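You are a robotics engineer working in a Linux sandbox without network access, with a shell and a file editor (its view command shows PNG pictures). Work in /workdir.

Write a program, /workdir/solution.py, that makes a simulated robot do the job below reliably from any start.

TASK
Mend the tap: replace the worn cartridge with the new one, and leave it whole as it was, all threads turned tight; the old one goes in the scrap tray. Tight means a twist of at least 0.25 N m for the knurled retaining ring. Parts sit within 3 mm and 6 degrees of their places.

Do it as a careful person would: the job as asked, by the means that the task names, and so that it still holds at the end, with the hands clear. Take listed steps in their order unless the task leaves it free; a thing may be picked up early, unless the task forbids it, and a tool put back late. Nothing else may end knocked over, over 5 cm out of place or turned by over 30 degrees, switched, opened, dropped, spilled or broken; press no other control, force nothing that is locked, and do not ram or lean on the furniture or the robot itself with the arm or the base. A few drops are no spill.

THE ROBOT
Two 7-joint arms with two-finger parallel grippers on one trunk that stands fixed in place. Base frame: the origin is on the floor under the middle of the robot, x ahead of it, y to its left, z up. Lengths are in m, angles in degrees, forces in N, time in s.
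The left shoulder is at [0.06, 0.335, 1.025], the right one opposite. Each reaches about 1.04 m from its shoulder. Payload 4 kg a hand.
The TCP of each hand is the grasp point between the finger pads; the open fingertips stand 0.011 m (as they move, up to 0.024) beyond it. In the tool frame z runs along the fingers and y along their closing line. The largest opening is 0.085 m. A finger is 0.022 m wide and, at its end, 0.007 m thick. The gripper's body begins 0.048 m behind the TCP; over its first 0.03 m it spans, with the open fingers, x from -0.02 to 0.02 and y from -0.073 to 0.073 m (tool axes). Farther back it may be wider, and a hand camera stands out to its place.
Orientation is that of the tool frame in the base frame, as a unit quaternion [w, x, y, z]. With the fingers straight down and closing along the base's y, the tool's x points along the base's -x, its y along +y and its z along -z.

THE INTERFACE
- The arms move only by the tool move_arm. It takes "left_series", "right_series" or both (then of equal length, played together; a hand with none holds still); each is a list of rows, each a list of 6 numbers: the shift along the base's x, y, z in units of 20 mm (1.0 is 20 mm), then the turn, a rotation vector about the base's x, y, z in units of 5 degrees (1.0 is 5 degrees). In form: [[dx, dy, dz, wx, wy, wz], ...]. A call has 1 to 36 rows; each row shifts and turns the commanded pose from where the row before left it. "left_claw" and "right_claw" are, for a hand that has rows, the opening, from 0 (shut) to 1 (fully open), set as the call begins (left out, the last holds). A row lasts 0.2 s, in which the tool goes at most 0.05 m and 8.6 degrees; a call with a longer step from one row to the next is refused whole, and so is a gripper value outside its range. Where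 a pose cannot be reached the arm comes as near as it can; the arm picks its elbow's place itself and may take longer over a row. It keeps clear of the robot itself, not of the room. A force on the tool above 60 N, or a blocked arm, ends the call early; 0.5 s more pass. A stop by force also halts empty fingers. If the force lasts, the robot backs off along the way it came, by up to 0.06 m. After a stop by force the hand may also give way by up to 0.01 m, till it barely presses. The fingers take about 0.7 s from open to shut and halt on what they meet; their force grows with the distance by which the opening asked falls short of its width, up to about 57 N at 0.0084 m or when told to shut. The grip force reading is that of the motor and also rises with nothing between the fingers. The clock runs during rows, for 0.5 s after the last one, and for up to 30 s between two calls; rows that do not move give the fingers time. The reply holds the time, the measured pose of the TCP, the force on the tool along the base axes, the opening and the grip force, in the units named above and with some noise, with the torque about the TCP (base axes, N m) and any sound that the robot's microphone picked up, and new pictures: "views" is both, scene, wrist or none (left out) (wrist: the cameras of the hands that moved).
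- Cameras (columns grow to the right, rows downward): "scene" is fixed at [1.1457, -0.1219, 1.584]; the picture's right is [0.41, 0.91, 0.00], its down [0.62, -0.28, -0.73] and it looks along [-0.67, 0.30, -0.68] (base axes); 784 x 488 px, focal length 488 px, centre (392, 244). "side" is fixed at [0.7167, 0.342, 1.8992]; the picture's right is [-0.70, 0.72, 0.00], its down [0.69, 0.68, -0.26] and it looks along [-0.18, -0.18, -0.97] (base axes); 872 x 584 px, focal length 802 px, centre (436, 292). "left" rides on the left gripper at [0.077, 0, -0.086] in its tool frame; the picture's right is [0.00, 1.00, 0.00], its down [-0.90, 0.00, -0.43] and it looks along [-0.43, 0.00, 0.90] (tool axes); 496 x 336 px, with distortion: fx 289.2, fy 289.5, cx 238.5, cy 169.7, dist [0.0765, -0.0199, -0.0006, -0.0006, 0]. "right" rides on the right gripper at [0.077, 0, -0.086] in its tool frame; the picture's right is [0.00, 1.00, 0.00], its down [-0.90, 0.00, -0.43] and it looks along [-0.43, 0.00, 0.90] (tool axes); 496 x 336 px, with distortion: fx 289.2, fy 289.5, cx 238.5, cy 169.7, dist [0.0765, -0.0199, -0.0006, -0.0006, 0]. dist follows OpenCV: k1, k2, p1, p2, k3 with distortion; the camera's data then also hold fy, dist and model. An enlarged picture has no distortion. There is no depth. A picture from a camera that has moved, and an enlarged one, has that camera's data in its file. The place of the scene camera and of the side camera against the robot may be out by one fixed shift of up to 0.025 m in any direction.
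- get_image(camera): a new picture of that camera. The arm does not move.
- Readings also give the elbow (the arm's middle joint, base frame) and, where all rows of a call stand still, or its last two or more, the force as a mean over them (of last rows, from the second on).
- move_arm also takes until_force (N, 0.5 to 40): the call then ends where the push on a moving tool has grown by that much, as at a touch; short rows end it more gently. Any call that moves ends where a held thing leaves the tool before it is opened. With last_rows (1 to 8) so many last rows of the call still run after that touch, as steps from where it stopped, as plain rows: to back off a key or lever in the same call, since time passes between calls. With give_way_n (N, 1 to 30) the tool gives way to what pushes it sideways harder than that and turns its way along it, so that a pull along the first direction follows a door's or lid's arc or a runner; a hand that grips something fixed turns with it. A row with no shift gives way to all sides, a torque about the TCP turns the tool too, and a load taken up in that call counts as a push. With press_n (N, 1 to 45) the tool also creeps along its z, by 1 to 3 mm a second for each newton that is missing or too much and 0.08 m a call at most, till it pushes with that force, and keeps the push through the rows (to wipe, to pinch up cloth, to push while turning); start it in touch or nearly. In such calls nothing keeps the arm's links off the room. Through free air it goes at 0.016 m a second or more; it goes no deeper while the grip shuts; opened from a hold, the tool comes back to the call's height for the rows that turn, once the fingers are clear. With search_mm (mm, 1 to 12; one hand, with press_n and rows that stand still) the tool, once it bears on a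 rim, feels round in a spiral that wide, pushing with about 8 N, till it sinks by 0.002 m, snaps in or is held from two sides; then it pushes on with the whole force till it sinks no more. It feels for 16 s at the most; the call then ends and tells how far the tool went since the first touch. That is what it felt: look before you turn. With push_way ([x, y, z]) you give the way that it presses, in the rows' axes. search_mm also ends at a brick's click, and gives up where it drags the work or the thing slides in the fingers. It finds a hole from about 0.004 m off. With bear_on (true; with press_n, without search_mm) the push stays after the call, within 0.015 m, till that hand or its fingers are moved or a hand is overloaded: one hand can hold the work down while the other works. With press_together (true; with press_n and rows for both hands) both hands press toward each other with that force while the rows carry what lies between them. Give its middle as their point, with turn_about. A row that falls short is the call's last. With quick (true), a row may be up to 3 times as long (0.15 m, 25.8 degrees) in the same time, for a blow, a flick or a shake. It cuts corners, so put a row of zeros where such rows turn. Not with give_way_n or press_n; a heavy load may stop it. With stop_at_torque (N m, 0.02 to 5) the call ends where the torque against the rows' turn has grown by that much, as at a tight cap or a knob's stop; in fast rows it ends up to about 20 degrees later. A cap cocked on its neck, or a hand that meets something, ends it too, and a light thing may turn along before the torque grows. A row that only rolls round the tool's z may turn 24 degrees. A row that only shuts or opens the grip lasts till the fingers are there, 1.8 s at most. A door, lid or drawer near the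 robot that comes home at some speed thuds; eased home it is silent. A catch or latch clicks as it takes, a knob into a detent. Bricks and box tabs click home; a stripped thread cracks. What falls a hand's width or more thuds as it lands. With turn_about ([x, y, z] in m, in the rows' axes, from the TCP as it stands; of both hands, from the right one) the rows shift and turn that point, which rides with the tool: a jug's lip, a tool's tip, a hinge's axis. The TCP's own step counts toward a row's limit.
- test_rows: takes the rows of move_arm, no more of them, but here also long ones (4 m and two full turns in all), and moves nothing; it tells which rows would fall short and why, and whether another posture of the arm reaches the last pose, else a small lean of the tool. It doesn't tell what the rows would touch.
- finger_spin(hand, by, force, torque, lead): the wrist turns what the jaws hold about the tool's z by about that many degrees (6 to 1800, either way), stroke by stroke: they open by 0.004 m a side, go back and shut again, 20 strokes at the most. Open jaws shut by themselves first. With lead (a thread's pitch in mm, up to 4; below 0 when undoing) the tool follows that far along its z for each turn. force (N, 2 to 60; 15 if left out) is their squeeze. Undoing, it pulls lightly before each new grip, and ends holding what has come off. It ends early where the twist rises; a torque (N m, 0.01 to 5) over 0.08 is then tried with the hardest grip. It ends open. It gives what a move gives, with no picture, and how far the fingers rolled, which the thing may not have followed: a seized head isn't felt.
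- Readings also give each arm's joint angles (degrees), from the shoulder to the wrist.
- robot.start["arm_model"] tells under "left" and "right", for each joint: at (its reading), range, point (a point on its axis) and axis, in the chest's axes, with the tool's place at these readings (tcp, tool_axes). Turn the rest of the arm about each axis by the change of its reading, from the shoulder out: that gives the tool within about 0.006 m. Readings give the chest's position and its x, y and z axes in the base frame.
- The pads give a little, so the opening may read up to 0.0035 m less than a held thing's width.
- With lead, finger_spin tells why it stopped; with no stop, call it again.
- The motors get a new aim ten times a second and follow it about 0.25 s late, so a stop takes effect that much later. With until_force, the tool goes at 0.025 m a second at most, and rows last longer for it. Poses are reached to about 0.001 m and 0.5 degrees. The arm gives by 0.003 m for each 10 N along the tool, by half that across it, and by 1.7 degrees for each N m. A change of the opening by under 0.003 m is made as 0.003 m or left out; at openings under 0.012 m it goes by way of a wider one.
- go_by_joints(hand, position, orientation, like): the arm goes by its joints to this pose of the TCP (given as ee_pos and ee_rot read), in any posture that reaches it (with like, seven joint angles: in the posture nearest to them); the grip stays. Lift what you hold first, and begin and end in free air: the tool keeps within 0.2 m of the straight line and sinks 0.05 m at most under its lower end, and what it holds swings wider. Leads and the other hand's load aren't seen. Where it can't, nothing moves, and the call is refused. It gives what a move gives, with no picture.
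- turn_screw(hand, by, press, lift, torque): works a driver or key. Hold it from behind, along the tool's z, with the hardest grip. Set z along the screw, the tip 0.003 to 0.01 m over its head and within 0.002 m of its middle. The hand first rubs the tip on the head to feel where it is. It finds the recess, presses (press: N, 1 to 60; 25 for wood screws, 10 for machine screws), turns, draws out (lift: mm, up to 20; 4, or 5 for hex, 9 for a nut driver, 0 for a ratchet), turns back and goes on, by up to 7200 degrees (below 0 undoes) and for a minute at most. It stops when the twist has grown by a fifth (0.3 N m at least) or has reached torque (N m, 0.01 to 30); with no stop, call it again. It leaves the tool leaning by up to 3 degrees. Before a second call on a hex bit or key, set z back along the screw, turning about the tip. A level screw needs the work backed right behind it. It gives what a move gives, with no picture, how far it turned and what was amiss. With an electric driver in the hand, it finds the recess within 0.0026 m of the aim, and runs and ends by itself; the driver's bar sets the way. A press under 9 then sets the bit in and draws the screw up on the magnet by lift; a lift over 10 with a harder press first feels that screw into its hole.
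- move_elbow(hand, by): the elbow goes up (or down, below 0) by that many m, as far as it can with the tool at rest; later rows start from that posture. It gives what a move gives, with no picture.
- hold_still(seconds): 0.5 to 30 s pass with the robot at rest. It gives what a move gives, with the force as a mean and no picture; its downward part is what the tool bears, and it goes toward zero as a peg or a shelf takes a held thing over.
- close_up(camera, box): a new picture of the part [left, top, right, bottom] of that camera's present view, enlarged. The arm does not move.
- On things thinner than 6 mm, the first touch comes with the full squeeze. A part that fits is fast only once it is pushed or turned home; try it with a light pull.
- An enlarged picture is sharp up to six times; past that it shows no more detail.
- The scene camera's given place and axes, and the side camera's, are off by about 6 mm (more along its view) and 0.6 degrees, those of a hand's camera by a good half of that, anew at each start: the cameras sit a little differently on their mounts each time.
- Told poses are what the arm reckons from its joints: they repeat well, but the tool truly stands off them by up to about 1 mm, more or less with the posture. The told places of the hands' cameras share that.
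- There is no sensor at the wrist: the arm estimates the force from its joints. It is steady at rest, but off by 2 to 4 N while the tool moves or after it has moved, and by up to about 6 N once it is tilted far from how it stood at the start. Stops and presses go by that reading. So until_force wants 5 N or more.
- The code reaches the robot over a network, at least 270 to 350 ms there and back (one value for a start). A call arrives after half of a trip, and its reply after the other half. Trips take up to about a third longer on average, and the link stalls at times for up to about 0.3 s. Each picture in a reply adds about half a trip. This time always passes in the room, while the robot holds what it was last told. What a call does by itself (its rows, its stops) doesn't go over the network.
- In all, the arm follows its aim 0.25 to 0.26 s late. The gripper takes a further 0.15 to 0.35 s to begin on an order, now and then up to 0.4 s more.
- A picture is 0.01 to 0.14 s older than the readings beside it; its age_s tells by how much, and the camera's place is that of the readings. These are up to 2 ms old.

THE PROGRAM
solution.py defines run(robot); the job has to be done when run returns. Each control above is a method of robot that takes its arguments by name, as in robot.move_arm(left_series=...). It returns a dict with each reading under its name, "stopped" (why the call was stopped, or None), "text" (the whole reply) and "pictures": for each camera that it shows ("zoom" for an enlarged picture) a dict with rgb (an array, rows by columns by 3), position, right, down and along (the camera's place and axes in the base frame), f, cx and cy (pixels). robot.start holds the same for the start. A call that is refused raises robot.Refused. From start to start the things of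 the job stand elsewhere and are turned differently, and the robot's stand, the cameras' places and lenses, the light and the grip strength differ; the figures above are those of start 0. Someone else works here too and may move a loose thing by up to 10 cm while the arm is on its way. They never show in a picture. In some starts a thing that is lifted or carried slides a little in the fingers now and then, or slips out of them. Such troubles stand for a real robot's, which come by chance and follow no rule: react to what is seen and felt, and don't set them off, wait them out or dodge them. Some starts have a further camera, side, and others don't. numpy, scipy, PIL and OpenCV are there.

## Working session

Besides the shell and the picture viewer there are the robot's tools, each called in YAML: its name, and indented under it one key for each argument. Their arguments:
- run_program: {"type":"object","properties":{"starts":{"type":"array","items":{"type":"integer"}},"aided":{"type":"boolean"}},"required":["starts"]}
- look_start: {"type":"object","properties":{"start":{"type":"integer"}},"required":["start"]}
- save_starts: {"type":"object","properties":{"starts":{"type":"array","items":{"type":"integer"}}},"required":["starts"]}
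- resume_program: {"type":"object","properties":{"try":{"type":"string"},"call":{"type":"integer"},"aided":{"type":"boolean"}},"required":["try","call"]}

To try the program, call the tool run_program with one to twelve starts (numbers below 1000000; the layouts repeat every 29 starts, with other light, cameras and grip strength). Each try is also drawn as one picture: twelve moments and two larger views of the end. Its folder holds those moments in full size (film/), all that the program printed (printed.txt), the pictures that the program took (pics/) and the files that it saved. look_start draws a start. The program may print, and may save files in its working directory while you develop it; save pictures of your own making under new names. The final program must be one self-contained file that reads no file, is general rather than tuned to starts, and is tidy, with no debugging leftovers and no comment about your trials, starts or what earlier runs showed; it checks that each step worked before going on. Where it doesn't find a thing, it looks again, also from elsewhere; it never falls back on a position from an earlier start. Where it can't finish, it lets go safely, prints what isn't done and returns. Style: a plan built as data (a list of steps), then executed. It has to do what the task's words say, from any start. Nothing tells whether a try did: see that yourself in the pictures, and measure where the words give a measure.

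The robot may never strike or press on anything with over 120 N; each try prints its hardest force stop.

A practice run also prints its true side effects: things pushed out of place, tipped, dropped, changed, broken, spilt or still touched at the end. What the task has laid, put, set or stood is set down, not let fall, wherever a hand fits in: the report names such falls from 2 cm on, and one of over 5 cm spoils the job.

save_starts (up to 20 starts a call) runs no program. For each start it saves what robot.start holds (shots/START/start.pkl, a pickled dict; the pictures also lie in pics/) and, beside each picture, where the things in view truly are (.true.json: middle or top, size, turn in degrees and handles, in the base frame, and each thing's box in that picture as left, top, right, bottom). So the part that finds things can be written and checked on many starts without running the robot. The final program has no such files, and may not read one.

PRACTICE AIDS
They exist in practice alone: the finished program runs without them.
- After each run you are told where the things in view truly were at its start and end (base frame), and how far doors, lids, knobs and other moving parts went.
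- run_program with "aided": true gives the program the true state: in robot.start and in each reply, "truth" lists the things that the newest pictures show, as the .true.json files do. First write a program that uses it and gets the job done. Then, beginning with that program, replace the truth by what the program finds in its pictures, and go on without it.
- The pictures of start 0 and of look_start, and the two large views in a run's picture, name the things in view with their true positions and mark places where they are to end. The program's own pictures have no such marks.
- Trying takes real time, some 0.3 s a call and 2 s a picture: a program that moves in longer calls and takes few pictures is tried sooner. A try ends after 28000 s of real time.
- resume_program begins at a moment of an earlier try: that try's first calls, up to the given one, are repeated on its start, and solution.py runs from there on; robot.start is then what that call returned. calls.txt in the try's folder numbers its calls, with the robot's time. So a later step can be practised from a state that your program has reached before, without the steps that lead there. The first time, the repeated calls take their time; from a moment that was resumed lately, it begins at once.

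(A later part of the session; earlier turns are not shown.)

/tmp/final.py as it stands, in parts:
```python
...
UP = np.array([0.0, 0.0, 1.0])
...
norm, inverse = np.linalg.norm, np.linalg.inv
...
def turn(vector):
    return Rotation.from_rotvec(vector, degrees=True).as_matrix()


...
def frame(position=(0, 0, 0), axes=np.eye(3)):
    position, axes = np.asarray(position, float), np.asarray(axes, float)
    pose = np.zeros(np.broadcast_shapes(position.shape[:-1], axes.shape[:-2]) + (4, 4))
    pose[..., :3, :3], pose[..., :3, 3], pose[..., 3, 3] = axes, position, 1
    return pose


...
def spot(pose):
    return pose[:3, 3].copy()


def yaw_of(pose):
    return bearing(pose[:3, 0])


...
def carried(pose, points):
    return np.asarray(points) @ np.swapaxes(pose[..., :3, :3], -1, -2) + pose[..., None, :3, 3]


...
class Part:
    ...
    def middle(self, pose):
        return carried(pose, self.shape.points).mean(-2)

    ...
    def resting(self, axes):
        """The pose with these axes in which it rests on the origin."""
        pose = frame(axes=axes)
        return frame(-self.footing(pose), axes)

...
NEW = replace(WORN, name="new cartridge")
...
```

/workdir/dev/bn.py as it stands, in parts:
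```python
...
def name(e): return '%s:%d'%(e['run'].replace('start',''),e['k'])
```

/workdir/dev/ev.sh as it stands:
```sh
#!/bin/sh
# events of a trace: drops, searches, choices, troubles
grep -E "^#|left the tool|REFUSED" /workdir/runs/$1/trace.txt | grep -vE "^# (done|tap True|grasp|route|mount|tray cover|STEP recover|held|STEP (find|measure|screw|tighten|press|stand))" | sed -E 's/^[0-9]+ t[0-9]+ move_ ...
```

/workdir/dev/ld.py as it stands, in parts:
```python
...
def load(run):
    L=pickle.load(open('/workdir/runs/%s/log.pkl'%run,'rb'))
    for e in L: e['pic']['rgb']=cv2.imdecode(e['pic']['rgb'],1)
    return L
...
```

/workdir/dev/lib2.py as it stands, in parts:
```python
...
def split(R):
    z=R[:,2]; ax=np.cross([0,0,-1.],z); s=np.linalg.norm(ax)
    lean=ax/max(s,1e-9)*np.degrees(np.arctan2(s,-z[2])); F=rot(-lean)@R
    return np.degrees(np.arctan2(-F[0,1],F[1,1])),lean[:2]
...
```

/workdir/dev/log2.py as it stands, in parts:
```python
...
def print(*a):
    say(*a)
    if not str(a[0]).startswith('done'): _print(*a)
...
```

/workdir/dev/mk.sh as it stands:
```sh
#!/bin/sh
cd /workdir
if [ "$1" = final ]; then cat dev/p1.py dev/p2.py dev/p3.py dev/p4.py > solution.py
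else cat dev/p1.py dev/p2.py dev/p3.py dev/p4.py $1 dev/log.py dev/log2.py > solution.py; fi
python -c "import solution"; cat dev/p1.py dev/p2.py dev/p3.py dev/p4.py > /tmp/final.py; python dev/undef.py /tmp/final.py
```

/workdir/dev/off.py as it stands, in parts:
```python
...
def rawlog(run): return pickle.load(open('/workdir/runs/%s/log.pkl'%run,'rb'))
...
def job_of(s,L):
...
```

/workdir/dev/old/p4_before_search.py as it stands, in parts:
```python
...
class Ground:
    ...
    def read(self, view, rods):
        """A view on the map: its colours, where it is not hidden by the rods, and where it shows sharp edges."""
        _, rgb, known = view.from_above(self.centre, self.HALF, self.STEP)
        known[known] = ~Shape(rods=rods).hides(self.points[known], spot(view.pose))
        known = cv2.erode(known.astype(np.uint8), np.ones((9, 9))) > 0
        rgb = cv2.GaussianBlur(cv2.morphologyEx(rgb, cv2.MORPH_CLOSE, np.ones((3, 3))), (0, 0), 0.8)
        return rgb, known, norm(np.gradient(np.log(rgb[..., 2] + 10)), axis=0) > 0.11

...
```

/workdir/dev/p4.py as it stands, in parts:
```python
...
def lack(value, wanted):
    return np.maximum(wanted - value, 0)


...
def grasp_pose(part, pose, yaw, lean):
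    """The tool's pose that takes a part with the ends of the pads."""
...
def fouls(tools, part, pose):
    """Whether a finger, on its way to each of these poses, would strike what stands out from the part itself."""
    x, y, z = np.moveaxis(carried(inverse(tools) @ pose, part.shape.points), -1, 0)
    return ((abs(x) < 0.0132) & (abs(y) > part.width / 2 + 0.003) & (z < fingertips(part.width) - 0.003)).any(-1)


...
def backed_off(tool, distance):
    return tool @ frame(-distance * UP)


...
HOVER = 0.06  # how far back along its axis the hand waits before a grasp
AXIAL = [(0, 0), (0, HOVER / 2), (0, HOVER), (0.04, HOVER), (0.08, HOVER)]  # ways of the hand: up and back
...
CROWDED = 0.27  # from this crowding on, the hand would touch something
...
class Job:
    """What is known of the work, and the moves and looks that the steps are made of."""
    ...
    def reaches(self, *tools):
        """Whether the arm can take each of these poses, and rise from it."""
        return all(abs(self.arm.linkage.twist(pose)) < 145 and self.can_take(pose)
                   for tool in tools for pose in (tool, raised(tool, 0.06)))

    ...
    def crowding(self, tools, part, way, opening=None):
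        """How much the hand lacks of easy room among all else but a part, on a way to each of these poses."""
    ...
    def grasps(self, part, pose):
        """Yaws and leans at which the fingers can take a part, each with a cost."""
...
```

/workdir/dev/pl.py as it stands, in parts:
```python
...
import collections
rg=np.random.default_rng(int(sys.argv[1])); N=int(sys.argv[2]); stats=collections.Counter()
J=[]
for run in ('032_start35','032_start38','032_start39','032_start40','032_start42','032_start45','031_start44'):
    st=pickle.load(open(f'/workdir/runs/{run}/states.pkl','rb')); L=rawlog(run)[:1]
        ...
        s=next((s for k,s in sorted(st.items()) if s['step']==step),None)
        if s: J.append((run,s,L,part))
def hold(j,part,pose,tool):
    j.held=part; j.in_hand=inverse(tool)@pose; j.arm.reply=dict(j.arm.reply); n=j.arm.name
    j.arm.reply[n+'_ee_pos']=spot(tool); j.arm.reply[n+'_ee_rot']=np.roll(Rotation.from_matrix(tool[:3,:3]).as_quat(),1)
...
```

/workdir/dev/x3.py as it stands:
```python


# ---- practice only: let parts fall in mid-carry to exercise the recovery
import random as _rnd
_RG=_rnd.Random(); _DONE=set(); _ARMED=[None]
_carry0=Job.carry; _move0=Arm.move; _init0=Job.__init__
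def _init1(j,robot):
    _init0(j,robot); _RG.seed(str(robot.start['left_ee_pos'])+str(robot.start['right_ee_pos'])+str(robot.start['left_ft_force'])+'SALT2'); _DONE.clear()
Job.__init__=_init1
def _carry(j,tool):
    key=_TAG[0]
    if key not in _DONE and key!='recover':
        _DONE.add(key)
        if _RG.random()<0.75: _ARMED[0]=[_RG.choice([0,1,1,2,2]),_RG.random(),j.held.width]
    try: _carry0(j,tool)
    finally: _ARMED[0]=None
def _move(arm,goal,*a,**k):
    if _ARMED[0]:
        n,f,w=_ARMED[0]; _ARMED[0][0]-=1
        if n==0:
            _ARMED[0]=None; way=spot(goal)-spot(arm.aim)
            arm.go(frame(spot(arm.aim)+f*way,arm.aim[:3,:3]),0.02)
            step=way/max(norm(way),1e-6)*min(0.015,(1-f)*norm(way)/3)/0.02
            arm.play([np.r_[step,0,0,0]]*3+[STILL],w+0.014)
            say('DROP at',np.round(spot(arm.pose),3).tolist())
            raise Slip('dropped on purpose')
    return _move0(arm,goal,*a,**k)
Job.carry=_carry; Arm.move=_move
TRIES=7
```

```bash
cd /workdir; (timeout 500 python dev/pl.py 11 45 > /tmp/pl0.txt 2>&1 &) ; timeout 500 python dev/pl.py 12 45 > /tmp/pl1.txt 2>&1; sleep 20; cat /tmp/pl0.txt /tmp/pl1.txt | wc -l; cat /tmp/pl0.txt /tmp/pl1.txt | grep -E "STUCK|NOPLACE|LONG|Error|shove" | cut -c1-170
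```

```text
90
38 worn 90 [ 0.02 -0.05] shove(l50 0.03)>[10 -9] g6(0.01) 6s
39 ring 90 [ 0.03 -0.03] shove(l30 0.04)>[ 6 -1] g-2(0.06) p90(0.00) g-26(0.01) p16(0.02) g0(0.00) 2s
42 hand 180 [0.06 0.02] shove(l50 0.03)>[ 3 -4] g-6(0.05) p180(0.00) g50(0.01) p98(0.01) g-26(0.05) p16(0.00) g0(0.00) 3s
39 ring 90 [-0.06 -0.01] shove(l30 0.01)>[-9 -5] g-14(0.01) p90(0.00) g-26(0.01) p16(0.02) g0(0.00) 3s
45 ring 90 [ 0.04 -0.03] shove(l30 0.06)>[ 7 -3] shove(l50 0.06)>[ 6 -6] shove(l10 0.03)>[ 2 -9] g2(0.05) p90(0.01) g42(0.10) p16(0.05) g0(0.01) 13s
42 worn 90 [-0.04 -0.02] shove(l30 0.00)>[ -1 -10] g0(0.01) 2s
35 hand 0 [0.14 0.02] shove(l50 0.02)>[7 7] g-24(0.04) 2s
38 worn 90 [-0.05  0.05] shove(l30 0.01)>[-5  8] g0(0.05) 2s
45 new  90 [0.08 0.02] shove(l30 0.01)>[ 9 -3] shove(l50 0.03)>[10 -5] shove(l10 0.02)>[ 7 -5] shove(l10 0.01)>[ 4 -5] shove(l10 0.03)>[-5 -7] shove(l30 0.01)>[ -6 -10] g
40 worn 90 [0.07 0.  ] shove(l50 0.01)>[ 9 -4] g-6(0.02) 2s
38 hand 90 [ 0.06 -0.04] shove(l10 0.02)>[11 -3] g-2(0.06) p90(0.00) g50(0.00) p8(0.00) g12(0.00) 9s
40 worn 90 [0.05 0.04] shove(l30 0.00)>[6 9] g6(0.02) 1s
35 hand 180 [ 0.08 -0.02] shove(l50 0.04)>[ 9 -5] g-14(0.07) p180(0.00) g-38(0.00) p94(0.00) g-30(0.07) p12(0.00) g0(0.00) 5s
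38 ring 180 [ 0.07 -0.01] shove(l50 0.02)>[ 7 -4] g-2(0.06) p180(0.01) g50(0.06) p98(0.02) g-26(0.04) p16(0.03) g6(0.00) 6s
45 worn 90 [ 0.08 -0.  ] shove(l50 0.01)>[ 8 -3] shove(l50 0.03)>[10 -6] shove(l10 0.03)>[13 -5] shove(l10 0.05)>[16 -4] shove(l50 0.23)>[18 -6] shove(l30 0.01)>[17 -3] s
38 new  90 [0.19 0.04] shove(l10 0.01)>[15  9] g-2(0.01) p90(0.01) g42(0.04) p16(0.00) g0(0.01) 2s
45 new  90 [0.01 0.07] shove(l10 0.01)>[-8  8] g-2(0.00) p90(0.00) g-26(0.03) p16(0.00) g0(0.00) 2s
35 hand 180 [0.07 0.02] shove(l30 0.02)>[ 7 -3] g6(0.21) p180(0.00) g54(0.01) p94(0.00) g42(0.00) p16(0.00) g-6(0.00) 3s
38 new  90 [-0.06  0.03] shove(l10 0.01)>[-9 -3] g-2(0.02) p90(0.01) g42(0.04) p16(0.00) g0(0.01) 2s
38 hand 180 [ 0.08 -0.02] shove(l50 0.05)>[10 -5] g-2(0.06) p180(0.00) g50(0.05) p98(0.04) g-26(0.06) p16(0.00) g12(0.00) 14s
45 new  90 [0.14 0.01] shove(l30 0.09)>[23  0] shove(l30 0.03)>[26 -6] shove(l30 0.01)>[28 -4] shove(l30 0.00)>[27 -7] shove(l30 0.01)>[24 -6] shove(l30 0.01)>[27 -4] sho
44 hand 0 [0.07 0.03] shove(l50 0.02)>[-2  4] g-18(0.01) 1s
39 hand 180 [-0.06  0.05] shove(l30 0.00)>[-9 -4] g-22(0.01) p180(0.00) g50(0.01) p98(0.02) g42(0.03) p16(0.00) g0(0.01) 2s
45 hand 0 [0.05 0.04] shove(l50 0.04)>[ 6 -5] g6(0.07) 3s
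39 worn 90 [0.14 0.03] shove(l50 0.10)>[17 -6] g30(0.06) 1s
42 worn 90 [0.11 0.03] shove(l50 0.05)>[19  8] g0(0.03) 3s
40 worn 90 [ 0.05 -0.03] shove(l50 0.06)>[ 3 -5] shove(l10 0.01)>[-6 -7] g0(0.03) 7s
35 hand 180 [ 0.07 -0.03] shove(l10 0.01)>[7 0] g-2(0.25) p180(0.00) g54(0.01) p94(0.00) g42(0.00) p16(0.00) g-6(0.00) 4s
45 hand 90 [ 0.24 -0.02] shove(l30 0.01)>[25 -7] g22(0.03) p90(0.00) g-26(0.00) p16(0.01) g-6(0.00) 11s
38 worn 90 [ 0.05 -0.05] shove(l10 0.03)>[-4 -7] g30(0.03) 6s
45 new  90 [0.16 0.01] shove(l30 0.04)>[8 2] shove(l50 0.02)>[ 8 -5] shove(l10 0.02)>[ 5 -5] shove(l10 0.02)>[-4 -7] shove(l10 0.01)>[-8 -9] g2(0.01) p90(0.00) g-26(0.03)
39 worn 90 [0.09 0.01] shove(l50 0.02)>[ 6 -6] g24(0.02) 2s
38 new  0 [ 0.05 -0.03] STUCK 4s
38 hand 180 [ 0.07 -0.04] shove(l10 0.01)>[ 7 -1] g6(0.07) p180(0.00) g54(0.02) p94(0.01) g-26(0.06) p16(0.00) g6(0.01) 12s
38 ring 180 [ 0.07 -0.01] shove(l50 0.06)>[ 8 -5] g2(0.04) p180(0.00) g50(0.04) p98(0.02) g-26(0.04) p16(0.03) g6(0.00) 6s
40 worn 90 [0.04 0.07] shove(l30 0.01)>[6 9] g6(0.02) 2s
40 worn 90 [-0.04  0.05] shove(l30 0.01)>[-6 -4] g0(0.06) 2s
38 ring 90 [0.07 0.07] shove(l10 0.02)>[5 9] g-30(0.07) p12(0.03) g6(0.00) 2s
```

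```bash
cd /workdir; sed -i 's/^rg=np.random.default_rng/F.DEPTH=float(os.environ.get("DEPTH",F.DEPTH))\nrg=np.random.default_rng/' dev/pl.py; (DEPTH=1 timeout 500 python dev/pl.py 11 45 > /tmp/pl2.txt 2>&1 &) ; DEPTH=1 timeout 500 python dev/pl.py 12 45 > /tmp/pl3.txt 2>&1; sleep 20; diff <(cat /tmp/pl0.txt /tmp/pl1.txt | sed 's/ [0-9]*s$//') <(cat /tmp/pl2.txt /tmp/pl3.txt| sed 's/ [0-9]*s$//') | cut -c1-260
```

```text
(no output)
```

```bash
cd /workdir; cat > /tmp/d1.py <<'E'
import sys; sys.path[:0]=['/workdir/dev']
from off import *
run='032_start45'; st=pickle.load(open(f'/workdir/runs/{run}/states.pkl','rb')); L=rawlog(run)[:1]
s=next(s for k,s in sorted(st.items()) if s['step']=='set_on new cartridge'); j=job_of(s,L); j.fallen=set()
print(j.arm.name,spot(j.tap),yaw_of(j.tap),carried(inverse(j.tap),[j.arm.linkage.shoulder]))
part=NEW
for uv in ((0.27,-0.05),(0.16,-0.05),(0.05,-0.06),(-0.05,-0.07),(0.2,0.08)):
    out=[]
    for a in range(0,180,20):
        axes=j.tap[:3,:3]@turn(a*UP)@turn([0,90,0]); p=carried(j.tap,[(*uv,0)])[0]; pose=frame(p)@part.resting(axes); j.poses[part]=pose
        opt=np.array(j.grasps(part,pose)); tools=np.array([grasp_pose(part,pose,y,l) for y,l,_ in opt])
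        cr=j.crowding(tools,part,AXIAL)<CROWDED; fo=~fouls(tools,part,pose); re=np.array([j.reaches(t,backed_off(t,HOVER)) for t in tools])
        out.append('%d:%d/%d/%d=%d'%(a,cr.sum(),fo.sum(),re.sum(),(cr&fo&re).sum()))
    print(uv,'%.2f'%norm((p-j.arm.linkage.shoulder)[:2]),' '.join(out))
E
python /tmp/d1.py
```

```text
left [0.61150258 0.12451337 0.84858397] 44.96638119953199 [[-0.24157473  0.53886505  0.17617284]]
(0.27, -0.05) 0.78 0:36/26/10=0 20:47/26/0=0 40:48/26/0=0 60:48/26/0=0 80:48/26/12=12 100:48/26/10=10 120:36/26/11=3 140:27/26/11=2 160:27/26/10=1
(0.16, -0.05) 0.71 0:12/26/18=0 20:6/26/10=0 40:10/26/0=0 60:17/26/18=1 80:18/26/22=0 100:18/26/13=0 120:18/26/13=0 140:12/26/13=0 160:6/26/22=0
(0.05, -0.06) 0.67 0:0/26/24=0 20:0/26/26=0 40:3/26/28=0 60:14/26/26=0 80:20/26/26=0 100:17/26/15=1 120:15/26/15=0 140:11/26/15=0 160:4/26/26=0
(-0.05, -0.07) 0.64 0:22/26/30=0 20:19/26/48=2 40:19/26/32=2 60:18/26/30=1 80:19/26/16=2 100:23/26/15=1 120:23/26/16=3 140:32/26/16=12 160:28/26/30=26
(0.2, 0.08) 0.64 0:42/26/26=4 20:32/26/28=6 40:30/26/42=18 60:29/26/36=24 80:29/26/30=24 100:24/26/23=20 120:0/26/16=0 140:0/26/16=0 160:0/26/16=0
```

```bash
cd /workdir; sed -n 1,148p dev/p2.py
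```

```text
# ---------------------------------------------------------------- shapes

class Shape:
    """The edges that a thing shows, in its own frame: z is its axis, the origin is at its foot.

    rims are level circles (radius, height, y of the middle). lines are straight edges (start, end, sign),
    brighter to their left with sign 1, darker with -1, either with 0. bars are cylinders (start, end,
    radius); so are rods, but those only take up room and hide what lies behind them.
    """

    GAP = 0.002

    def __init__(self, rims=(), bars=(), lines=(), rods=()):
        self.rims, self.lines = list(rims), list(lines)
        self.bars, self.rods = ([(np.array(start, float), np.array(end, float), radius) for start, end, radius in kind]
                                for kind in (bars, [*rods, *bars]))
        rows = [np.zeros((0, 7))] + [self.line(*line) for line in lines]
        for radius, height, y in rims:
            angles = np.linspace(0, 360, max(12, int(6.3 * radius / self.GAP)), endpoint=False)
            rows.append(np.c_[radius * heading(angles) + [0, y, height], heading(angles + 90), 0 * angles])
        self.edges = np.concatenate(rows)
        self.points = np.concatenate([self.edges] + [row for eye in np.eye(3) for row in self.flanks(eye)])[:, :3]

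    def line(self, start, end, sign):
        along = np.subtract(end, start)
        count = max(2, int(norm(along) / self.GAP))
        points = start + np.outer(np.arange(0.5, count) / count, along)
        return np.c_[points, np.tile([*along / norm(along), sign], (count, 1))]

    def flanks(self, eye):
        """The lines along which the sight from eye grazes the bars."""
        for start, end, radius in self.bars:
            axis = (end - start) / norm(end - start)
            aside = np.cross(axis, eye - start)
            share = radius / max(norm(aside), 1e-9)
            for side in (-1, 1) if share < 0.5 else ():
                offset = share * (side * np.sqrt(1 - share ** 2) * aside + share * np.cross(aside, axis))
                yield self.line(start + offset, end + offset, 0)

    def outline(self, eye):
        """Points, tangents and signs of the edges that are in sight from eye."""
        rows = np.concatenate([self.edges, *self.flanks(eye)])
        rows = rows[~self.hides(rows[:, :3], eye)]
        return rows[:, :3], rows[:, 3:6], rows[:, 6]

    def hides(self, points, eye):
        hidden = np.zeros(len(points), bool)
        for start, end, radius in self.rods:
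            length = norm(end - start)
            axis = (end - start) / length
            offset, ray = points - start, eye - points
            level, rise = offset @ axis, ray @ axis + 1e-9
            enter, leave = np.sort(np.clip([-level / rise, (length - level) / rise], 0, 1), 0)
            offset, ray = offset - np.outer(level, axis), ray - np.outer(rise, axis)
            nearest = np.clip(-(offset * ray).sum(1) / ((ray * ray).sum(1) + 1e-12), enter, leave)
            hidden |= (leave - enter > 1e-3) & (norm(offset + nearest[:, None] * ray, axis=1) < radius - 3e-4)
        return hidden


def drum(radius, low, high):
    return low * UP, high * UP, radius


def rectangle(box, height, sign):
    left, right, low, high = box
    corners = np.array([[left, low, height], [right, low, height], [right, high, height], [left, high, height]])
    return [(corners[k - 1], corners[k], sign) for k in range(4)]


@dataclass(frozen=True, eq=False)
class Part:
    """A part of the tap. Heights on the tap are those of the part's foot over the bench."""
    name: str
    shape: Shape
    width: float  # between the fingers
    tips: float  # how high over its foot the fingertips take it when it stands
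    seat: float  # on the tap, when home
    proud: float  # how much higher it may rest when it is only set on
    free: float  # on the tap, where it hangs clear of all that is under it
    waist: float  # where along its axis the pads take it when it has fallen over
    floor: float  # and how far the fingertips stay over what it lies on

    def sunk(self):
        """Its shape on the tap, whose body hides what is down in the bore."""
        body = drum(0.021, -self.seat, BORE_TOP - self.seat)
        return Shape(self.shape.rims, self.shape.bars, rods=self.shape.rods + [body])

    def middle(self, pose):
        return carried(pose, self.shape.points).mean(-2)

    def lowest(self, pose):
        return min(pose[2, 3], carried(pose, self.shape.points)[:, 2].min())

    def resting(self, axes):
        """The pose with these axes in which it rests on the origin."""
        pose = frame(axes=axes)
        return frame(-self.footing(pose), axes)

    def footing(self, pose):
        return np.r_[self.middle(pose)[:2], self.lowest(pose)]

    def settled(self, pose):
        """The pose into which it tips, onto an end or onto its side, when it is let go."""
        hinge = heading(bearing(pose[:3, 2]) + 90)
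        axes = turn((90 * round(tilt_of(pose) / 90) - tilt_of(pose)) * hinge) @ pose[:3, :3]
        return frame(self.footing(pose)) @ self.resting(axes)


HUB_TOP = [(0.0161, 0.034, 0), (0.0201, 0.0299, 0), (0.0026, 0.0341, -0.004), (0.0026, 0.0341, 0.004)]
HUB_SIDE = [(0.0202, z, 0) for z in (0, 0.0087, 0.0246)] + [(0.0141, 0, 0)]
LEVER = [((0.02, y, 0.03), (0.058, y, 0.03), 0.0029) for y in (-0.0046, 0.0046, 0)]
HANDLE = Part("handle", Shape(HUB_TOP + HUB_SIDE, rods=LEVER[2:], bars=[
                  drum(0.0201, 0, 0.0299), *LEVER[:2], ((0.058, -0.005, 0.03), (0.058, 0.005, 0.03), 0.003)]),
              width=0.0392, tips=0.004, seat=0.124, proud=0.004, free=0.159, waist=0.008, floor=0.014)
HUB = replace(HANDLE, shape=Shape(HUB_TOP[:2] + HUB_SIDE, [drum(0.0201, 0, 0.0299)]))
RING = Part("ring", Shape([(0.0251, 0.0195, 0), (0.0127, 0.0195, 0), (0.0254, 0, 0), (0.0228, 0, 0)],
                          [drum(0.0253, 0, 0.018)]),
            width=0.0495, tips=0.0025, seat=0.102, proud=0.007, free=0.159, waist=0.013, floor=0.0025)
WORN = Part("worn cartridge", Shape([(0.0175, z, 0) for z in (0.003, 0.007, 0.035)]
                                    + [(0.0121, z, 0) for z in (0.043, 0.048, 0.0522)] + [(0.0034, 0.0705, 0)],
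                                    [drum(0.0175, 0, 0.035), drum(0.0121, 0.035, 0.0522), drum(0.0046, 0.053, 0.069)]),
            width=0.024, tips=0.040, seat=0.078, proud=0.004, free=0.130, waist=0.049, floor=0.0025)
NEW = replace(WORN, name="new cartridge")
PITCH, BORE_TOP = 0.0015, 0.112

# The tap's x axis is its spout; it stands on a dark plate that bears a white label.
PLATE, LABEL, PLATE_TOP = (-0.0855, 0.0855, -0.0553, 0.0855), (-0.0757, 0.0757, 0.0321, 0.0809), 0.012
TAP_RODS = [drum(0.026, 0, 0.122), ((0.02, 0, 0.075), (0.178, 0, 0.111), 0.014),
            ((0.175, 0, 0.111), (0.178, 0, 0.086), 0.012)]
TAP = Shape(lines=rectangle(LABEL, PLATE_TOP, 1) + rectangle(PLATE, 0.0095, -1),
            rods=TAP_RODS + [drum(0.02, 0.1, 0.154), ((0.02, 0, 0.151), (0.064, 0, 0.151), 0.01)])
WHOLE_TAP = Shape(rims=[(radius, HANDLE.seat + height, y) for radius, height, y in HUB_TOP],
                  lines=TAP.lines, rods=TAP.rods)
TRAY, TRAY_FLOOR = (-0.06, 0.06, -0.05, 0.05), 0.004


# ---------------------------------------------------------------- pictures

WAYS = 12  # the directions of edges that are told apart


def disc(size):
    return cv2.getStructuringElement(cv2.MORPH_ELLIPSE, (size, size))
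```

```bash
cd /workdir; python - <<'E'
s=open('dev/pl.py').read()
s=s.replace("for run in ('032_start35','032_start38','032_start39','032_start40','032_start42','032_start45','031_start44'):","for run in os.environ.get('RUNS','032_start35 032_start38 032_start39 032_start40 032_start42 032_start45 031_start44').split():")
s=s.replace("        if s: J.append","        if s and part.name[:3] in os.environ.get('PARTS','han rin wor new'): J.append")
s=s.replace("def hold(","""W=float(os.environ.get('W',0)); _sc=Job.shove_cost
Job.shove_cost=lambda j,part,pose,shift:_sc(j,part,pose,shift)+W*lack(0.6,norm((part.middle(pose)+shift-j.arm.linkage.shoulder)[:2]))
def hold(""")
open('dev/pl.py','w').write(s)
E
export RUNS="032_start45 032_start38" PARTS="new"; (W=0 timeout 560 python dev/pl.py 21 40 x > /tmp/pl0.txt 2>&1 &) ; W=2 timeout 560 python dev/pl.py 21 40 x > /tmp/pl1.txt 2>&1; sleep 15; paste -d'\n' /tmp/pl0.txt /tmp/pl1.txt | grep -E "shove|STUCK" | sed -E 's/shove\([^)]*\)//g' | cut -c1-150
```

```text
38 new  90 [0.16 0.04] >[11  9] g-2(0.00) 5s
38 new  90 [0.16 0.04] >[11  9] g-2(0.00) 5s
45 new  90 [ 0.08 -0.03] >[ 9 -5] >[ 4 -5] >[ 7 -3] >[ 4 -5] >[ 7 -3] >[ 4 -5] >[ 7 -3] LONG 43s
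45 new  90 [ 0.08 -0.03] >[ 5 -4] >[ 3 -3] >[-2 -4] >[-10  -1] g-2(0.01) 22s
45 new  90 [-0.04  0.05] >[-10   3] g-26(0.02) 3s
45 new  90 [-0.04  0.05] >[-10   3] g-26(0.02) 3s
45 new  90 [ 0.05 -0.02] >[ 4 -5] >[-5 -7] g2(0.01) 12s
45 new  90 [ 0.05 -0.02] >[ 4 -5] >[-5 -7] g2(0.01) 12s
45 new  90 [ 0.08 -0.01] >[ 8 -4] >[ 9 -2] >[12 -4] >[14 -6] >[21 -6] >[26 -7] >[23 -9] LONG 65s
45 new  90 [ 0.08 -0.01] >[ 8 -4] >[ 9 -2] >[12 -3] >[15 -4] >[17 -2] >[14 -3] >[17 -4] LONG 39s
38 new  90 [-0.08 -0.02] >[-11   0] g-6(0.02) 5s
38 new  90 [-0.08 -0.02] >[-11   0] g-6(0.02) 6s
45 new  90 [ 0.05 -0.03] >[ 7 -2] g54(0.06) 5s
45 new  90 [ 0.05 -0.03] >[ 6 -1] g54(0.03) 5s
38 new  90 [0.01 0.06] >[-8  8] g-2(0.01) 1s
38 new  90 [0.01 0.06] >[-8  8] g-2(0.01) 1s
38 new  90 [0.08 0.02] >[16  6] g54(0.07) 1s
38 new  90 [0.08 0.02] >[16  6] g54(0.07) 1s
45 new  90 [0.06 0.  ] >[ 9 -6] >[12 -6] >[15 -7] >[20 -7] >[25 -7] g18(0.06) 42s
45 new  90 [0.06 0.  ] >[ 5 -3] >[ 3 -4] >[ 6 -5] >[-3 -7] g-34(0.07) 17s
45 new  0 [ 0.06 -0.02] >[ 7 -5] g6(0.02) 4s
45 new  0 [ 0.06 -0.02] >[ 7 -5] g6(0.02) 4s
45 new  90 [ 0.07 -0.  ] >[ 7 -5] >[ 5 -6] >[-4 -8] g2(0.04) 20s
45 new  90 [ 0.07 -0.  ] >[ 7 -5] >[ 3 -6] g2(0.07) 11s
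38 new  90 [0.15 0.07] >[13  9] g6(0.02) 2s
38 new  90 [0.15 0.07] >[13  9] g6(0.02) 2s
38 new  0 [ 0.03 -0.04] STUCK 5s
38 new  0 [ 0.03 -0.04] STUCK 5s
45 new  0 [ 0.08 -0.03] >[11 -1] g30(0.07) 5s
45 new  0 [ 0.08 -0.03] >[11 -1] g30(0.07) 5s
45 new  90 [ 0.01 -0.08] >[-8 -8] g2(0.01) 19s
45 new  90 [ 0.01 -0.08] >[-8 -8] g2(0.01) 17s
38 new  90 [ 0.13 -0.06] >[16 -5] >[16 -2] >[ 19 -11] g10(0.00) 25s
38 new  90 [ 0.13 -0.06] >[10 -5] >[ 7 -5] >[ 7 -2] >[ 8 -4] >[ 9 -2] >[10 -4] >[13 -4] LONG 43s
38 new  90 [0.08 0.  ] >[-1  2] g50(0.03) 2s
38 new  90 [ 0.17 -0.04] >[14 -5] >[11 -5] >[ 9 -3] >[10 -1] >[ 9 -4] >[11 -2] >[ 9 -4] LONG 45s
38 new  90 [0.12 0.03] >[20  8] g-2(0.01) 4s
45 new  90 [0.08 0.04] >[9 7] >[ 6 13] g2(0.04) 3s
45 new  90 [0.03 0.06] >[-5 10] g-2(0.01) 2s
```

```bash
cd /workdir; for f in 2 3 4; do cp dev/p$f.py dev/old/p${f}_e.py; done; sed -i 's/SALT2/SALT3/' dev/x3.py; sh dev/mk.sh dev/x3.py | tail -3
```

```text
unused globals ['run']
unused methods []
long lines []
```

run_program:
  starts: [89,90,91,101,103,105]
  aided: true

```text
start 89: the program ran to its end; ended at 1336 s after 603 calls; force stops 0; side effects: none; picture: runs/041_start89/film.png
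truly, at the start (base frame, m): new cartridge middle [0.347, -0.186, 0.885], turned -13.0 degrees; knurled retaining ring middle [0.541, -0.088, 0.962], turned -135.0 degrees; mixer handle middle [0.556, -0.073, 0.991], turned -135.0 degrees; mixer tap scrap top [0.39, -0.299, 0.854], turned -134.0 degrees; vice jaw middle [0.459, -0.489, 0.931], slid to 0.03 (shut 0.0, open 0.06); scrap tray middle [0.39, -0.299, 0.864], turned -134.0 degrees; vice handle middle [0.4, -0.547, 0.925], turned to 1800.0 degrees (shut 0.0, open 3600.0); mixer tap middle [0.567, -0.041, 0.912], turned -135.0 degrees
truly, at the end (base frame, m): new cartridge middle [0.541, -0.088, 0.963], turned 7.0 degrees; knurled retaining ring middle [0.541, -0.088, 0.962], turned -5.0 degrees; mixer handle middle [0.556, -0.073, 0.991], turned -135.0 degrees; worn cartridge middle [0.387, -0.299, 0.89], turned -155.0 degrees; mixer tap scrap top [0.381, -0.308, 0.854], turned -131.0 degrees; vice handle middle [0.4, -0.547, 0.925], turned to 1800.0 degrees (shut 0.0, open 3600.0); vice jaw middle [0.459, -0.489, 0.931], slid to 0.03 (shut 0.0, open 0.06); scrap tray middle [0.381, -0.308, 0.864], turned -131.0 degrees
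truly, parts that move: vice jaw slides from 0 (shut) to 60 (open) mm: 30 at the start, 30 to 30 on the way, 30 at the end; vice handle turns from 0 (shut) to 3600 (open) degrees: 1800 at the start, 1800 to 1800 on the way, 1800 at the end; handles drawer slides from 0 (shut) to 359 (open) mm: 0 at the start, 0 to 0 on the way, 0 at the end; appliance tester switch turns from 0 (shut) to 24 (open) degrees: -0 at the start, -0 to -0 on the way, -0 at the end; appliance test button slides from 0 (shut) to 4 (open) mm: -0 at the start, -0 to -0 on the way, -0 at the end; heat gun switch turns from 0 (shut) to 24 (open) degrees: -0 at the start, -0 to -0 on the way, -0 at the end; abrasives drawer slides from 0 (shut) to 359 (open) mm: 0 at the start, 0 to 0 on the way, 0 at the end
pull the handle off: dropped on purpose
unscrew the ring: dropped on purpose
set the ring on: dropped on purpose
the ring holds a twist of 0.63 N m
set the handle on: dropped on purpose

start 90: the program ran to its end; ended at 1334 s after 592 calls; force stops 0; side effects: none; picture: runs/041_start90/film.png
truly, at the start (base frame, m): new cartridge middle [0.452, 0.021, 0.885], turned 20.0 degrees; knurled retaining ring middle [0.612, 0.053, 0.962], turned -135.0 degrees; mixer handle middle [0.626, 0.068, 0.991], turned -135.0 degrees; mixer tap scrap top [0.464, -0.136, 0.854], turned -155.0 degrees; scrap tray middle [0.464, -0.136, 0.864], turned -155.0 degrees; mixer tap middle [0.637, 0.1, 0.912], turned -135.0 degrees; vice jaw middle [0.53, -0.347, 0.931], slid to 0.03 (shut 0.0, open 0.06); vice handle middle [0.471, -0.406, 0.925], turned to 1800.0 degrees (shut 0.0, open 3600.0)
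truly, at the end (base frame, m): new cartridge middle [0.612, 0.053, 0.963], turned -69.0 degrees; knurled retaining ring middle [0.612, 0.053, 0.962], turned 171.0 degrees; mixer handle middle [0.626, 0.068, 0.991], turned -134.0 degrees; worn cartridge middle [0.466, -0.134, 0.89], turned -62.0 degrees; mixer tap scrap top [0.464, -0.136, 0.854], turned -155.0 degrees; vice handle middle [0.471, -0.406, 0.925], turned to 1800.0 degrees (shut 0.0, open 3600.0); vice jaw middle [0.53, -0.347, 0.931], slid to 0.03 (shut 0.0, open 0.06)
truly, parts that move: vice jaw slides from 0 (shut) to 60 (open) mm: 30 at the start, 30 to 30 on the way, 30 at the end; vice handle turns from 0 (shut) to 3600 (open) degrees: 1800 at the start, 1800 to 1800 on the way, 1800 at the end; appliance tester switch turns from 0 (shut) to 24 (open) degrees: -0 at the start, -0 to -0 on the way, -0 at the end; appliance test button slides from 0 (shut) to 4 (open) mm: -0 at the start, -0 to -0 on the way, -0 at the end; handles drawer slides from 0 (shut) to 359 (open) mm: 0 at the start, 0 to 0 on the way, 0 at the end; abrasives drawer slides from 0 (shut) to 359 (open) mm: 0 at the start, 0 to 0 on the way, 0 at the end
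unscrew the ring: dropped on purpose
put the worn cartridge in the scrap tray: dropped on purpose
put the new cartridge in: dropped on purpose
put the new cartridge in: the fingers met something on their way to the new cartridge
put the new cartridge in: the fingers met something on their way to the new cartridge
set the ring on: dropped on purpose
the ring holds a twist of 0.56 N m

start 91: the program ran to its end; ended at 2167 s after 891 calls; force stops 0; side effects: none; picture: runs/041_start91/film.png
truly, at the start (base frame, m): new cartridge middle [0.352, -0.096, 0.885], turned -146.0 degrees; knurled retaining ring middle [0.612, 0.053, 0.962], turned -135.0 degrees; mixer handle middle [0.626, 0.068, 0.991], turned -135.0 degrees; mixer tap scrap top [0.471, -0.112, 0.854], turned -140.0 degrees; scrap tray middle [0.471, -0.112, 0.864], turned -140.0 degrees; vice jaw middle [0.53, -0.347, 0.931], slid to 0.03 (shut 0.0, open 0.06); vice handle middle [0.471, -0.406, 0.925], turned to 1800.0 degrees (shut 0.0, open 3600.0); mixer tap middle [0.637, 0.1, 0.912], turned -135.0 degrees
truly, at the end (base frame, m): new cartridge middle [0.71, -0.276, 0.867], turned 43.0 degrees; knurled retaining ring middle [0.591, -0.094, 0.86], turned -126.0 degrees; mixer handle middle [0.773, 0.255, 0.867], turned 156.0 degrees; worn cartridge middle [0.472, -0.108, 0.89], turned -155.0 degrees; mixer tap scrap top [0.471, -0.112, 0.854], turned -140.0 degrees; vice handle middle [0.471, -0.406, 0.925], turned to 1800.0 degrees (shut 0.0, open 3600.0); vice jaw middle [0.53, -0.347, 0.931], slid to 0.03 (shut 0.0, open 0.06)
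truly, parts that move: vice jaw slides from 0 (shut) to 60 (open) mm: 30 at the start, 30 to 30 on the way, 30 at the end; vice handle turns from 0 (shut) to 3600 (open) degrees: 1800 at the start, 1800 to 1800 on the way, 1800 at the end; appliance tester switch turns from 0 (shut) to 24 (open) degrees: -0 at the start, -0 to -0 on the way, -0 at the end; appliance test button slides from 0 (shut) to 4 (open) mm: -0 at the start, -0 to -0 on the way, -0 at the end; tester socket right switch turns from 0 (shut) to 24 (open) degrees: 24 at the start, 24 to 24 on the way, 24 at the end; tester socket left switch turns from 0 (shut) to 24 (open) degrees: 24 at the start, 24 to 24 on the way, 24 at the end
put the new cartridge in: dropped on purpose
put the new cartridge in: the new cartridge cannot be pushed clear
put the new cartridge in: the new cartridge cannot be pushed clear
put the new cartridge in: the new cartridge cannot be pushed clear
put the new cartridge in: the fingers met something on their way behind the new cartridge
put the new cartridge in: the fingers met something on their way behind the new cartridge
put the new cartridge in: the fingers met something on their way behind the new cartridge
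not done: put the new cartridge in; set the ring on; screw the ring down; tighten the ring; set the handle on; press the handle home; take the hands clear

start 101: the program ran to its end; ended at 2126 s after 888 calls; force stops 0; side effects: spot lead was pushed out of place; heat gun was pushed out of place; picture: runs/041_start101/film.png
truly, at the start (base frame, m): new cartridge middle [0.351, -0.044, 0.885], turned -66.0 degrees; knurled retaining ring middle [0.541, -0.018, 0.962], turned -135.0 degrees; mixer handle middle [0.556, -0.003, 0.991], turned -135.0 degrees; mixer tap scrap top [0.385, -0.187, 0.854], turned 27.0 degrees; scrap tray middle [0.385, -0.187, 0.864], turned 27.0 degrees; vice jaw middle [0.459, -0.418, 0.931], slid to 0.03 (shut 0.0, open 0.06); mixer tap middle [0.567, 0.029, 0.912], turned -135.0 degrees; vice handle middle [0.4, -0.476, 0.925], turned to 1800.0 degrees (shut 0.0, open 3600.0)
truly, at the end (base frame, m): new cartridge middle [0.541, -0.017, 0.963], turned -156.0 degrees; knurled retaining ring middle [0.541, -0.017, 0.962], turned 128.0 degrees; mixer handle middle [0.861, -0.119, 0.867], turned -110.0 degrees; worn cartridge middle [0.387, -0.184, 0.89], turned -144.0 degrees; mixer tap scrap top [0.385, -0.187, 0.854], turned 27.0 degrees; vice handle middle [0.4, -0.476, 0.925], turned to 1800.0 degrees (shut 0.0, open 3600.0); vice jaw middle [0.459, -0.418, 0.931], slid to 0.03 (shut 0.0, open 0.06)
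truly, parts that move: vice jaw slides from 0 (shut) to 60 (open) mm: 30 at the start, 30 to 30 on the way, 30 at the end; vice handle turns from 0 (shut) to 3600 (open) degrees: 1800 at the start, 1800 to 1800 on the way, 1800 at the end; handles drawer slides from 0 (shut) to 359 (open) mm: 0 at the start, 0 to 0 on the way, 0 at the end; appliance test button slides from 0 (shut) to 4 (open) mm: -0 at the start, -0 to -0 on the way, -0 at the end; appliance tester switch turns from 0 (shut) to 24 (open) degrees: -0 at the start, -0 to -0 on the way, -0 at the end; heat gun switch turns from 0 (shut) to 24 (open) degrees: -0 at the start, -0 to -0 on the way, -0 at the end; abrasives drawer slides from 0 (shut) to 359 (open) mm: 0 at the start, 0 to 0 on the way, 0 at the end
pull the handle off: dropped on purpose
put the new cartridge in: dropped on purpose
put the new cartridge in: the new cartridge does not come to rest at the right height
set the ring on: the fingers met something on their way to the ring
set the ring on: dropped on purpose
the ring holds a twist of 0.51 N m
set the handle on: dropped on purpose
set the handle on: the fingers met something on their way behind the handle
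set the handle on: the fingers met something on their way behind the handle
set the handle on: the fingers met something on their way behind the handle
set the handle on: the fingers met something on their way behind the handle
set the handle on: it slipped out of the fingers
set the handle on: the fingers have missed the handle
not done: set the handle on; press the handle home; take the hands clear

start 103: the program ran to its end; ended at 1366 s after 631 calls; force stops 0; side effects: none; picture: runs/041_start103/film.png
truly, at the start (base frame, m): new cartridge middle [0.56, -0.002, 0.885], turned 27.0 degrees; knurled retaining ring middle [0.612, 0.124, 0.962], turned -135.0 degrees; mixer handle middle [0.626, 0.139, 0.991], turned -135.0 degrees; mixer tap scrap top [0.417, -0.065, 0.854], turned -170.0 degrees; scrap tray middle [0.417, -0.065, 0.864], turned -170.0 degrees; vice jaw middle [0.529, -0.277, 0.931], slid to 0.03 (shut 0.0, open 0.06); vice handle middle [0.471, -0.335, 0.925], turned to 1800.0 degrees (shut 0.0, open 3600.0); mixer tap middle [0.637, 0.171, 0.912], turned -135.0 degrees; flat pencil middle [0.673, -0.007, 0.853], turned -127.0 degrees
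truly, at the end (base frame, m): new cartridge middle [0.611, 0.123, 0.963], turned 125.0 degrees; knurled retaining ring middle [0.612, 0.123, 0.962], turned 129.0 degrees; mixer handle middle [0.626, 0.139, 0.991], turned -134.0 degrees; worn cartridge middle [0.413, -0.061, 0.872], turned -138.0 degrees; mixer tap scrap top [0.412, -0.067, 0.854], turned -170.0 degrees; vice handle middle [0.471, -0.335, 0.925], turned to 1800.0 degrees (shut 0.0, open 3600.0); vice jaw middle [0.529, -0.277, 0.931], slid to 0.03 (shut 0.0, open 0.06)
truly, parts that move: vice jaw slides from 0 (shut) to 60 (open) mm: 30 at the start, 30 to 30 on the way, 30 at the end; vice handle turns from 0 (shut) to 3600 (open) degrees: 1800 at the start, 1800 to 1800 on the way, 1800 at the end; handles drawer slides from 0 (shut) to 359 (open) mm: 0 at the start, 0 to 0 on the way, 0 at the end; heat gun switch turns from 0 (shut) to 24 (open) degrees: -0 at the start, -0 to -0 on the way, -0 at the end; abrasives drawer slides from 0 (shut) to 359 (open) mm: 0 at the start, 0 to 0 on the way, 0 at the end; appliance test button slides from 0 (shut) to 4 (open) mm: -0 at the start, -0 to -0 on the way, -0 at the end; appliance tester switch turns from 0 (shut) to 24 (open) degrees: -0 at the start, -0 to -0 on the way, -0 at the end
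unscrew the ring: dropped on purpose
put the worn cartridge in the scrap tray: dropped on purpose
put the new cartridge in: dropped on purpose
set the ring on: dropped on purpose
the ring holds a twist of 0.46 N m
set the handle on: dropped on purpose

start 105: the program ran to its end; ended at 2377 s after 952 calls; force stops 0; side effects: spot lead was pushed out of place; mixer tap ring was dropped, not set down; mixer tap lever was dropped, not set down; picture: runs/041_start105/film.png
truly, at the start (base frame, m): new cartridge middle [0.471, -0.06, 0.885], turned -63.0 degrees; knurled retaining ring middle [0.545, 0.22, 0.962], turned -90.0 degrees; mixer handle middle [0.545, 0.241, 0.991], turned -90.0 degrees; mixer tap scrap top [0.54, 0.049, 0.854], turned 1.0 degrees; mixer tap middle [0.53, 0.271, 0.912], turned -90.0 degrees; spotlight with spliced lead middle [0.701, 0.369, 0.88], turned -86.0 degrees; water hammer damper middle [0.49, 0.655, 0.896], turned -90.0 degrees; scrap tray middle [0.54, 0.049, 0.864], turned 1.0 degrees; damper holder middle [0.49, 0.655, 0.858], turned -90.0 degrees; flat pencil middle [0.681, 0.171, 0.853], turned -82.0 degrees
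truly, at the end (base frame, m): new cartridge middle [0.546, 0.219, 0.963], turned -120.0 degrees; knurled retaining ring middle [0.545, 0.22, 0.962], turned -32.0 degrees; mixer handle middle [0.533, 0.522, 0.867], turned -43.0 degrees; worn cartridge middle [0.541, 0.052, 0.89], turned -109.0 degrees; mixer tap scrap top [0.54, 0.049, 0.854], turned 1.0 degrees; water hammer damper middle [0.49, 0.655, 0.896], turned -90.0 degrees
truly, parts that move: handles drawer slides from 0 (shut) to 359 (open) mm: 0 at the start, 0 to 0 on the way, 0 at the end; appliance tester switch turns from 0 (shut) to 24 (open) degrees: -0 at the start, -0 to -0 on the way, -0 at the end; vice jaw slides from 0 (shut) to 60 (open) mm: 30 at the start, 30 to 30 on the way, 30 at the end; appliance test button slides from 0 (shut) to 4 (open) mm: -0 at the start, -0 to -0 on the way, -0 at the end; vice handle turns from 0 (shut) to 3600 (open) degrees: 1800 at the start, 1800 to 1800 on the way, 1800 at the end; heat gun switch turns from 0 (shut) to 24 (open) degrees: -0 at the start, -0 to -0 on the way, -0 at the end; abrasives drawer slides from 0 (shut) to 359 (open) mm: 0 at the start, 0 to 0 on the way, 0 at the end; palm sander switch turns from 0 (shut) to 24 (open) degrees: 0 at the start, 0 to 0 on the way, 0 at the end
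unscrew the ring: dropped on purpose
put the worn cartridge in the scrap tray: dropped on purpose
put the new cartridge in: dropped on purpose
set the ring on: dropped on purpose
the ring holds a twist of 0.51 N m
set the handle on: dropped on purpose
set the handle on: the handle is not to be seen
set the handle on: the handle is not to be seen
set the handle on: the handle is not to be seen
set the handle on: the handle is not to be seen
set the handle on: the handle is not to be seen
set the handle on: the handle is not to be seen
not done: set the handle on; press the handle home; take the hands clear
```

```bash
cd /workdir; sh dev/ev.sh 041_start105 150 | sed -n '/STEP set_on handle/,$p' | head -14; echo; grep -nE "DROP|place handle" runs/041_start105/trace.txt | cut -c1-150; echo ------; sh dev/ev.sh 041_start101 150 | sed -n '/STEP set_on handle/,$p' | head -42
```

```text
STEP set_on handle after call 569
find handle [0.57] tilt 0.0 err [-1.3, -0.7, -0.4] true tilt 0 yaw err -1.1 
choice handle [0.26, -0.005, 0.022] twist 92 lean 0 crowd 0.005
pin  handle [0.69] tilt 0.0 err [-0.8, -1.0, -0.6] true tilt 0 yaw err -0.6 
DROP at [0.666, 0.317, 1.042]
set the handle on: dropped on purpose
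STEP set_on handle after call 585
make_out handle at [0.219, -0.235] 0.24 36s tilt 90.4 err [227.1, -122.6, -3.8] true tilt 180 yaw err 115.3 [(0.28, 90), (0.25, 91), (0.23, 100)]
make_out handle at [0.01, -0.131] 0.31 44s tilt 83.5 err [144.5, -324.1, 26.5] true tilt 180 yaw err 140.9 [(0.31, 83), (0.26, 94), (0.22, 83)]
make_out handle at [0.138, -0.155] 0.16 41s tilt 70.3 err [199.5, -192.9, -2.9] true tilt 180 yaw err -67.5 [(0.23, 70), (0.22, 65), (0.22, 106)]
make_out handle at [-0.046, -0.138] 0.30 42s tilt 84.2 err [144.5, -330.0, 25.0] true tilt 180 yaw err 140.7 [(0.3, 84), (0.26, 94), (0.25, 84)]
set the handle on: the handle is not to be seen
STEP set_on handle after call 647
make_out handle at [0.217, -0.235] 0.24 34s tilt 85.9 err [247.0, -144.7, 22.7] true tilt 180 yaw err 119.3 [(0.28, 85), (0.27, 90), (0.25, 99)]

54:# place handle [0.252, -0.028, 0.022] tilt 0 inland 0.170 reach 0.53 room 0.067 crowd 0.004
128:# DROP at [0.61, 0.25, 1.036]
260:# DROP at [0.544, 0.22, 1.057]
329:# DROP at [0.598, 0.143, 1.057]
483:# DROP at [0.638, 0.457, 1.038]
720:# DROP at [0.666, 0.317, 1.042]
------
STEP set_on handle after call 473
find handle [0.8] tilt 0.0 err [1.2, -0.4, 0.4] true tilt 0 yaw err -0.8 
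choice handle [0.005, -0.216, 0.021] twist 22 lean 0 crowd 0.004
pin  handle [0.74] tilt 0.0 err [1.1, -0.4, 0.5] true tilt 0 yaw err -0.6 
DROP at [0.542, -0.017, 1.042]
set the handle on: dropped on purpose
STEP set_on handle after call 491
make_out_on_tap handle at  0.31 27s tilt 50.3 err [-271.3, 47.9, 118.8] true tilt 180 yaw err 22.7 [(0.31, 50), (0.27, 45), (0.26, 43)]
make_out handle at [0.072, -0.166] 0.35 41s tilt 97.9 err [-104.4, 4.2, 8.5] true tilt 180 yaw err 39.1 [(0.35, 97), (0.3, 96), (0.25, 82)]
make_out handle at [0.211, -0.146] 0.24 51s tilt 94.1 err [-21.6, 82.9, 8.4] true tilt 180 yaw err 37.7 [(0.26, 93), (0.24, 80), (0.24, 90)]
make_out handle at [0.178, -0.232] 0.67 44s tilt 179.8 err [1.5, 0.1, 0.4] true tilt 180 yaw err -0.8 [(0.67, 179), (0.43, 0)]
choice handle [0.184, -0.23, 0.012] NONE
SHOVED handle
make_out handle at [0.195, -0.215] 0.64 37s tilt 179.4 err [1.5, 0.2, -0.2] true tilt 180 yaw err -1.9 [(0.64, 179), (0.44, 0)]
choice handle [0.201, -0.208, 0.012] NONE
SHOVED handle
make_out handle at [0.194, -0.171] 0.66 34s tilt 179.4 err [1.1, 0.4, 0.5] true tilt 180 yaw err -0.0 [(0.66, 179), (0.45, 0), (0.35, 159)]
choice handle [0.198, -0.176, 0.012] NONE
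set the handle on: the fingers met something on their way behind the handle
STEP set_on handle after call 649
find handle [0.7] tilt 180.0 err [2.0, -0.3, 0.4] true tilt 180 yaw err -1.7 
choice handle [0.201, -0.181, 0.011] NONE
SHOVED handle
make_out handle at [0.182, -0.154] 0.69 39s tilt 179.7 err [1.6, 0.9, 0.1] true tilt 180 yaw err -0.7 [(0.69, 179), (0.47, 0)]
choice handle [0.188, -0.16, 0.012] NONE
SHOVED handle
make_out handle at [0.161, -0.238] 0.63 35s tilt 179.6 err [0.9, 0.2, 0.7] true tilt 180 yaw err 0.5 [(0.63, 179), (0.44, 0)]
choice handle [0.158, -0.251, 0.012] NONE
set the handle on: the fingers met something on their way behind the handle
STEP set_on handle after call 747
find handle [0.7] tilt 180.0 err [1.7, 0.6, 0.5] true tilt 180 yaw err 0.0 
choice handle [0.159, -0.254, 0.011] NONE
set the handle on: the fingers met something on their way behind the handle
STEP set_on handle after call 758
find handle [0.76] tilt 180.0 err [2.2, -0.6, 0.0] true tilt 180 yaw err -2.6 
choice handle [0.158, -0.255, 0.011] NONE
set the handle on: the fingers met something on their way behind the handle
STEP set_on handle after call 769
find handle [0.76] tilt 180.0 err [-2.8, 7.6, -0.4] true tilt 180 yaw err 23.0 
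choice handle [0.161, -0.251, 0.01] NONE
SHOVED handle
make_out handle at [0.174, -0.273] 0.36 34s tilt 129.4 err [-9.1, 4.7, 34.1] true tilt 180 yaw err 159.1 [(0.36, 129), (0.32, 98), (0.29, 64)]
```

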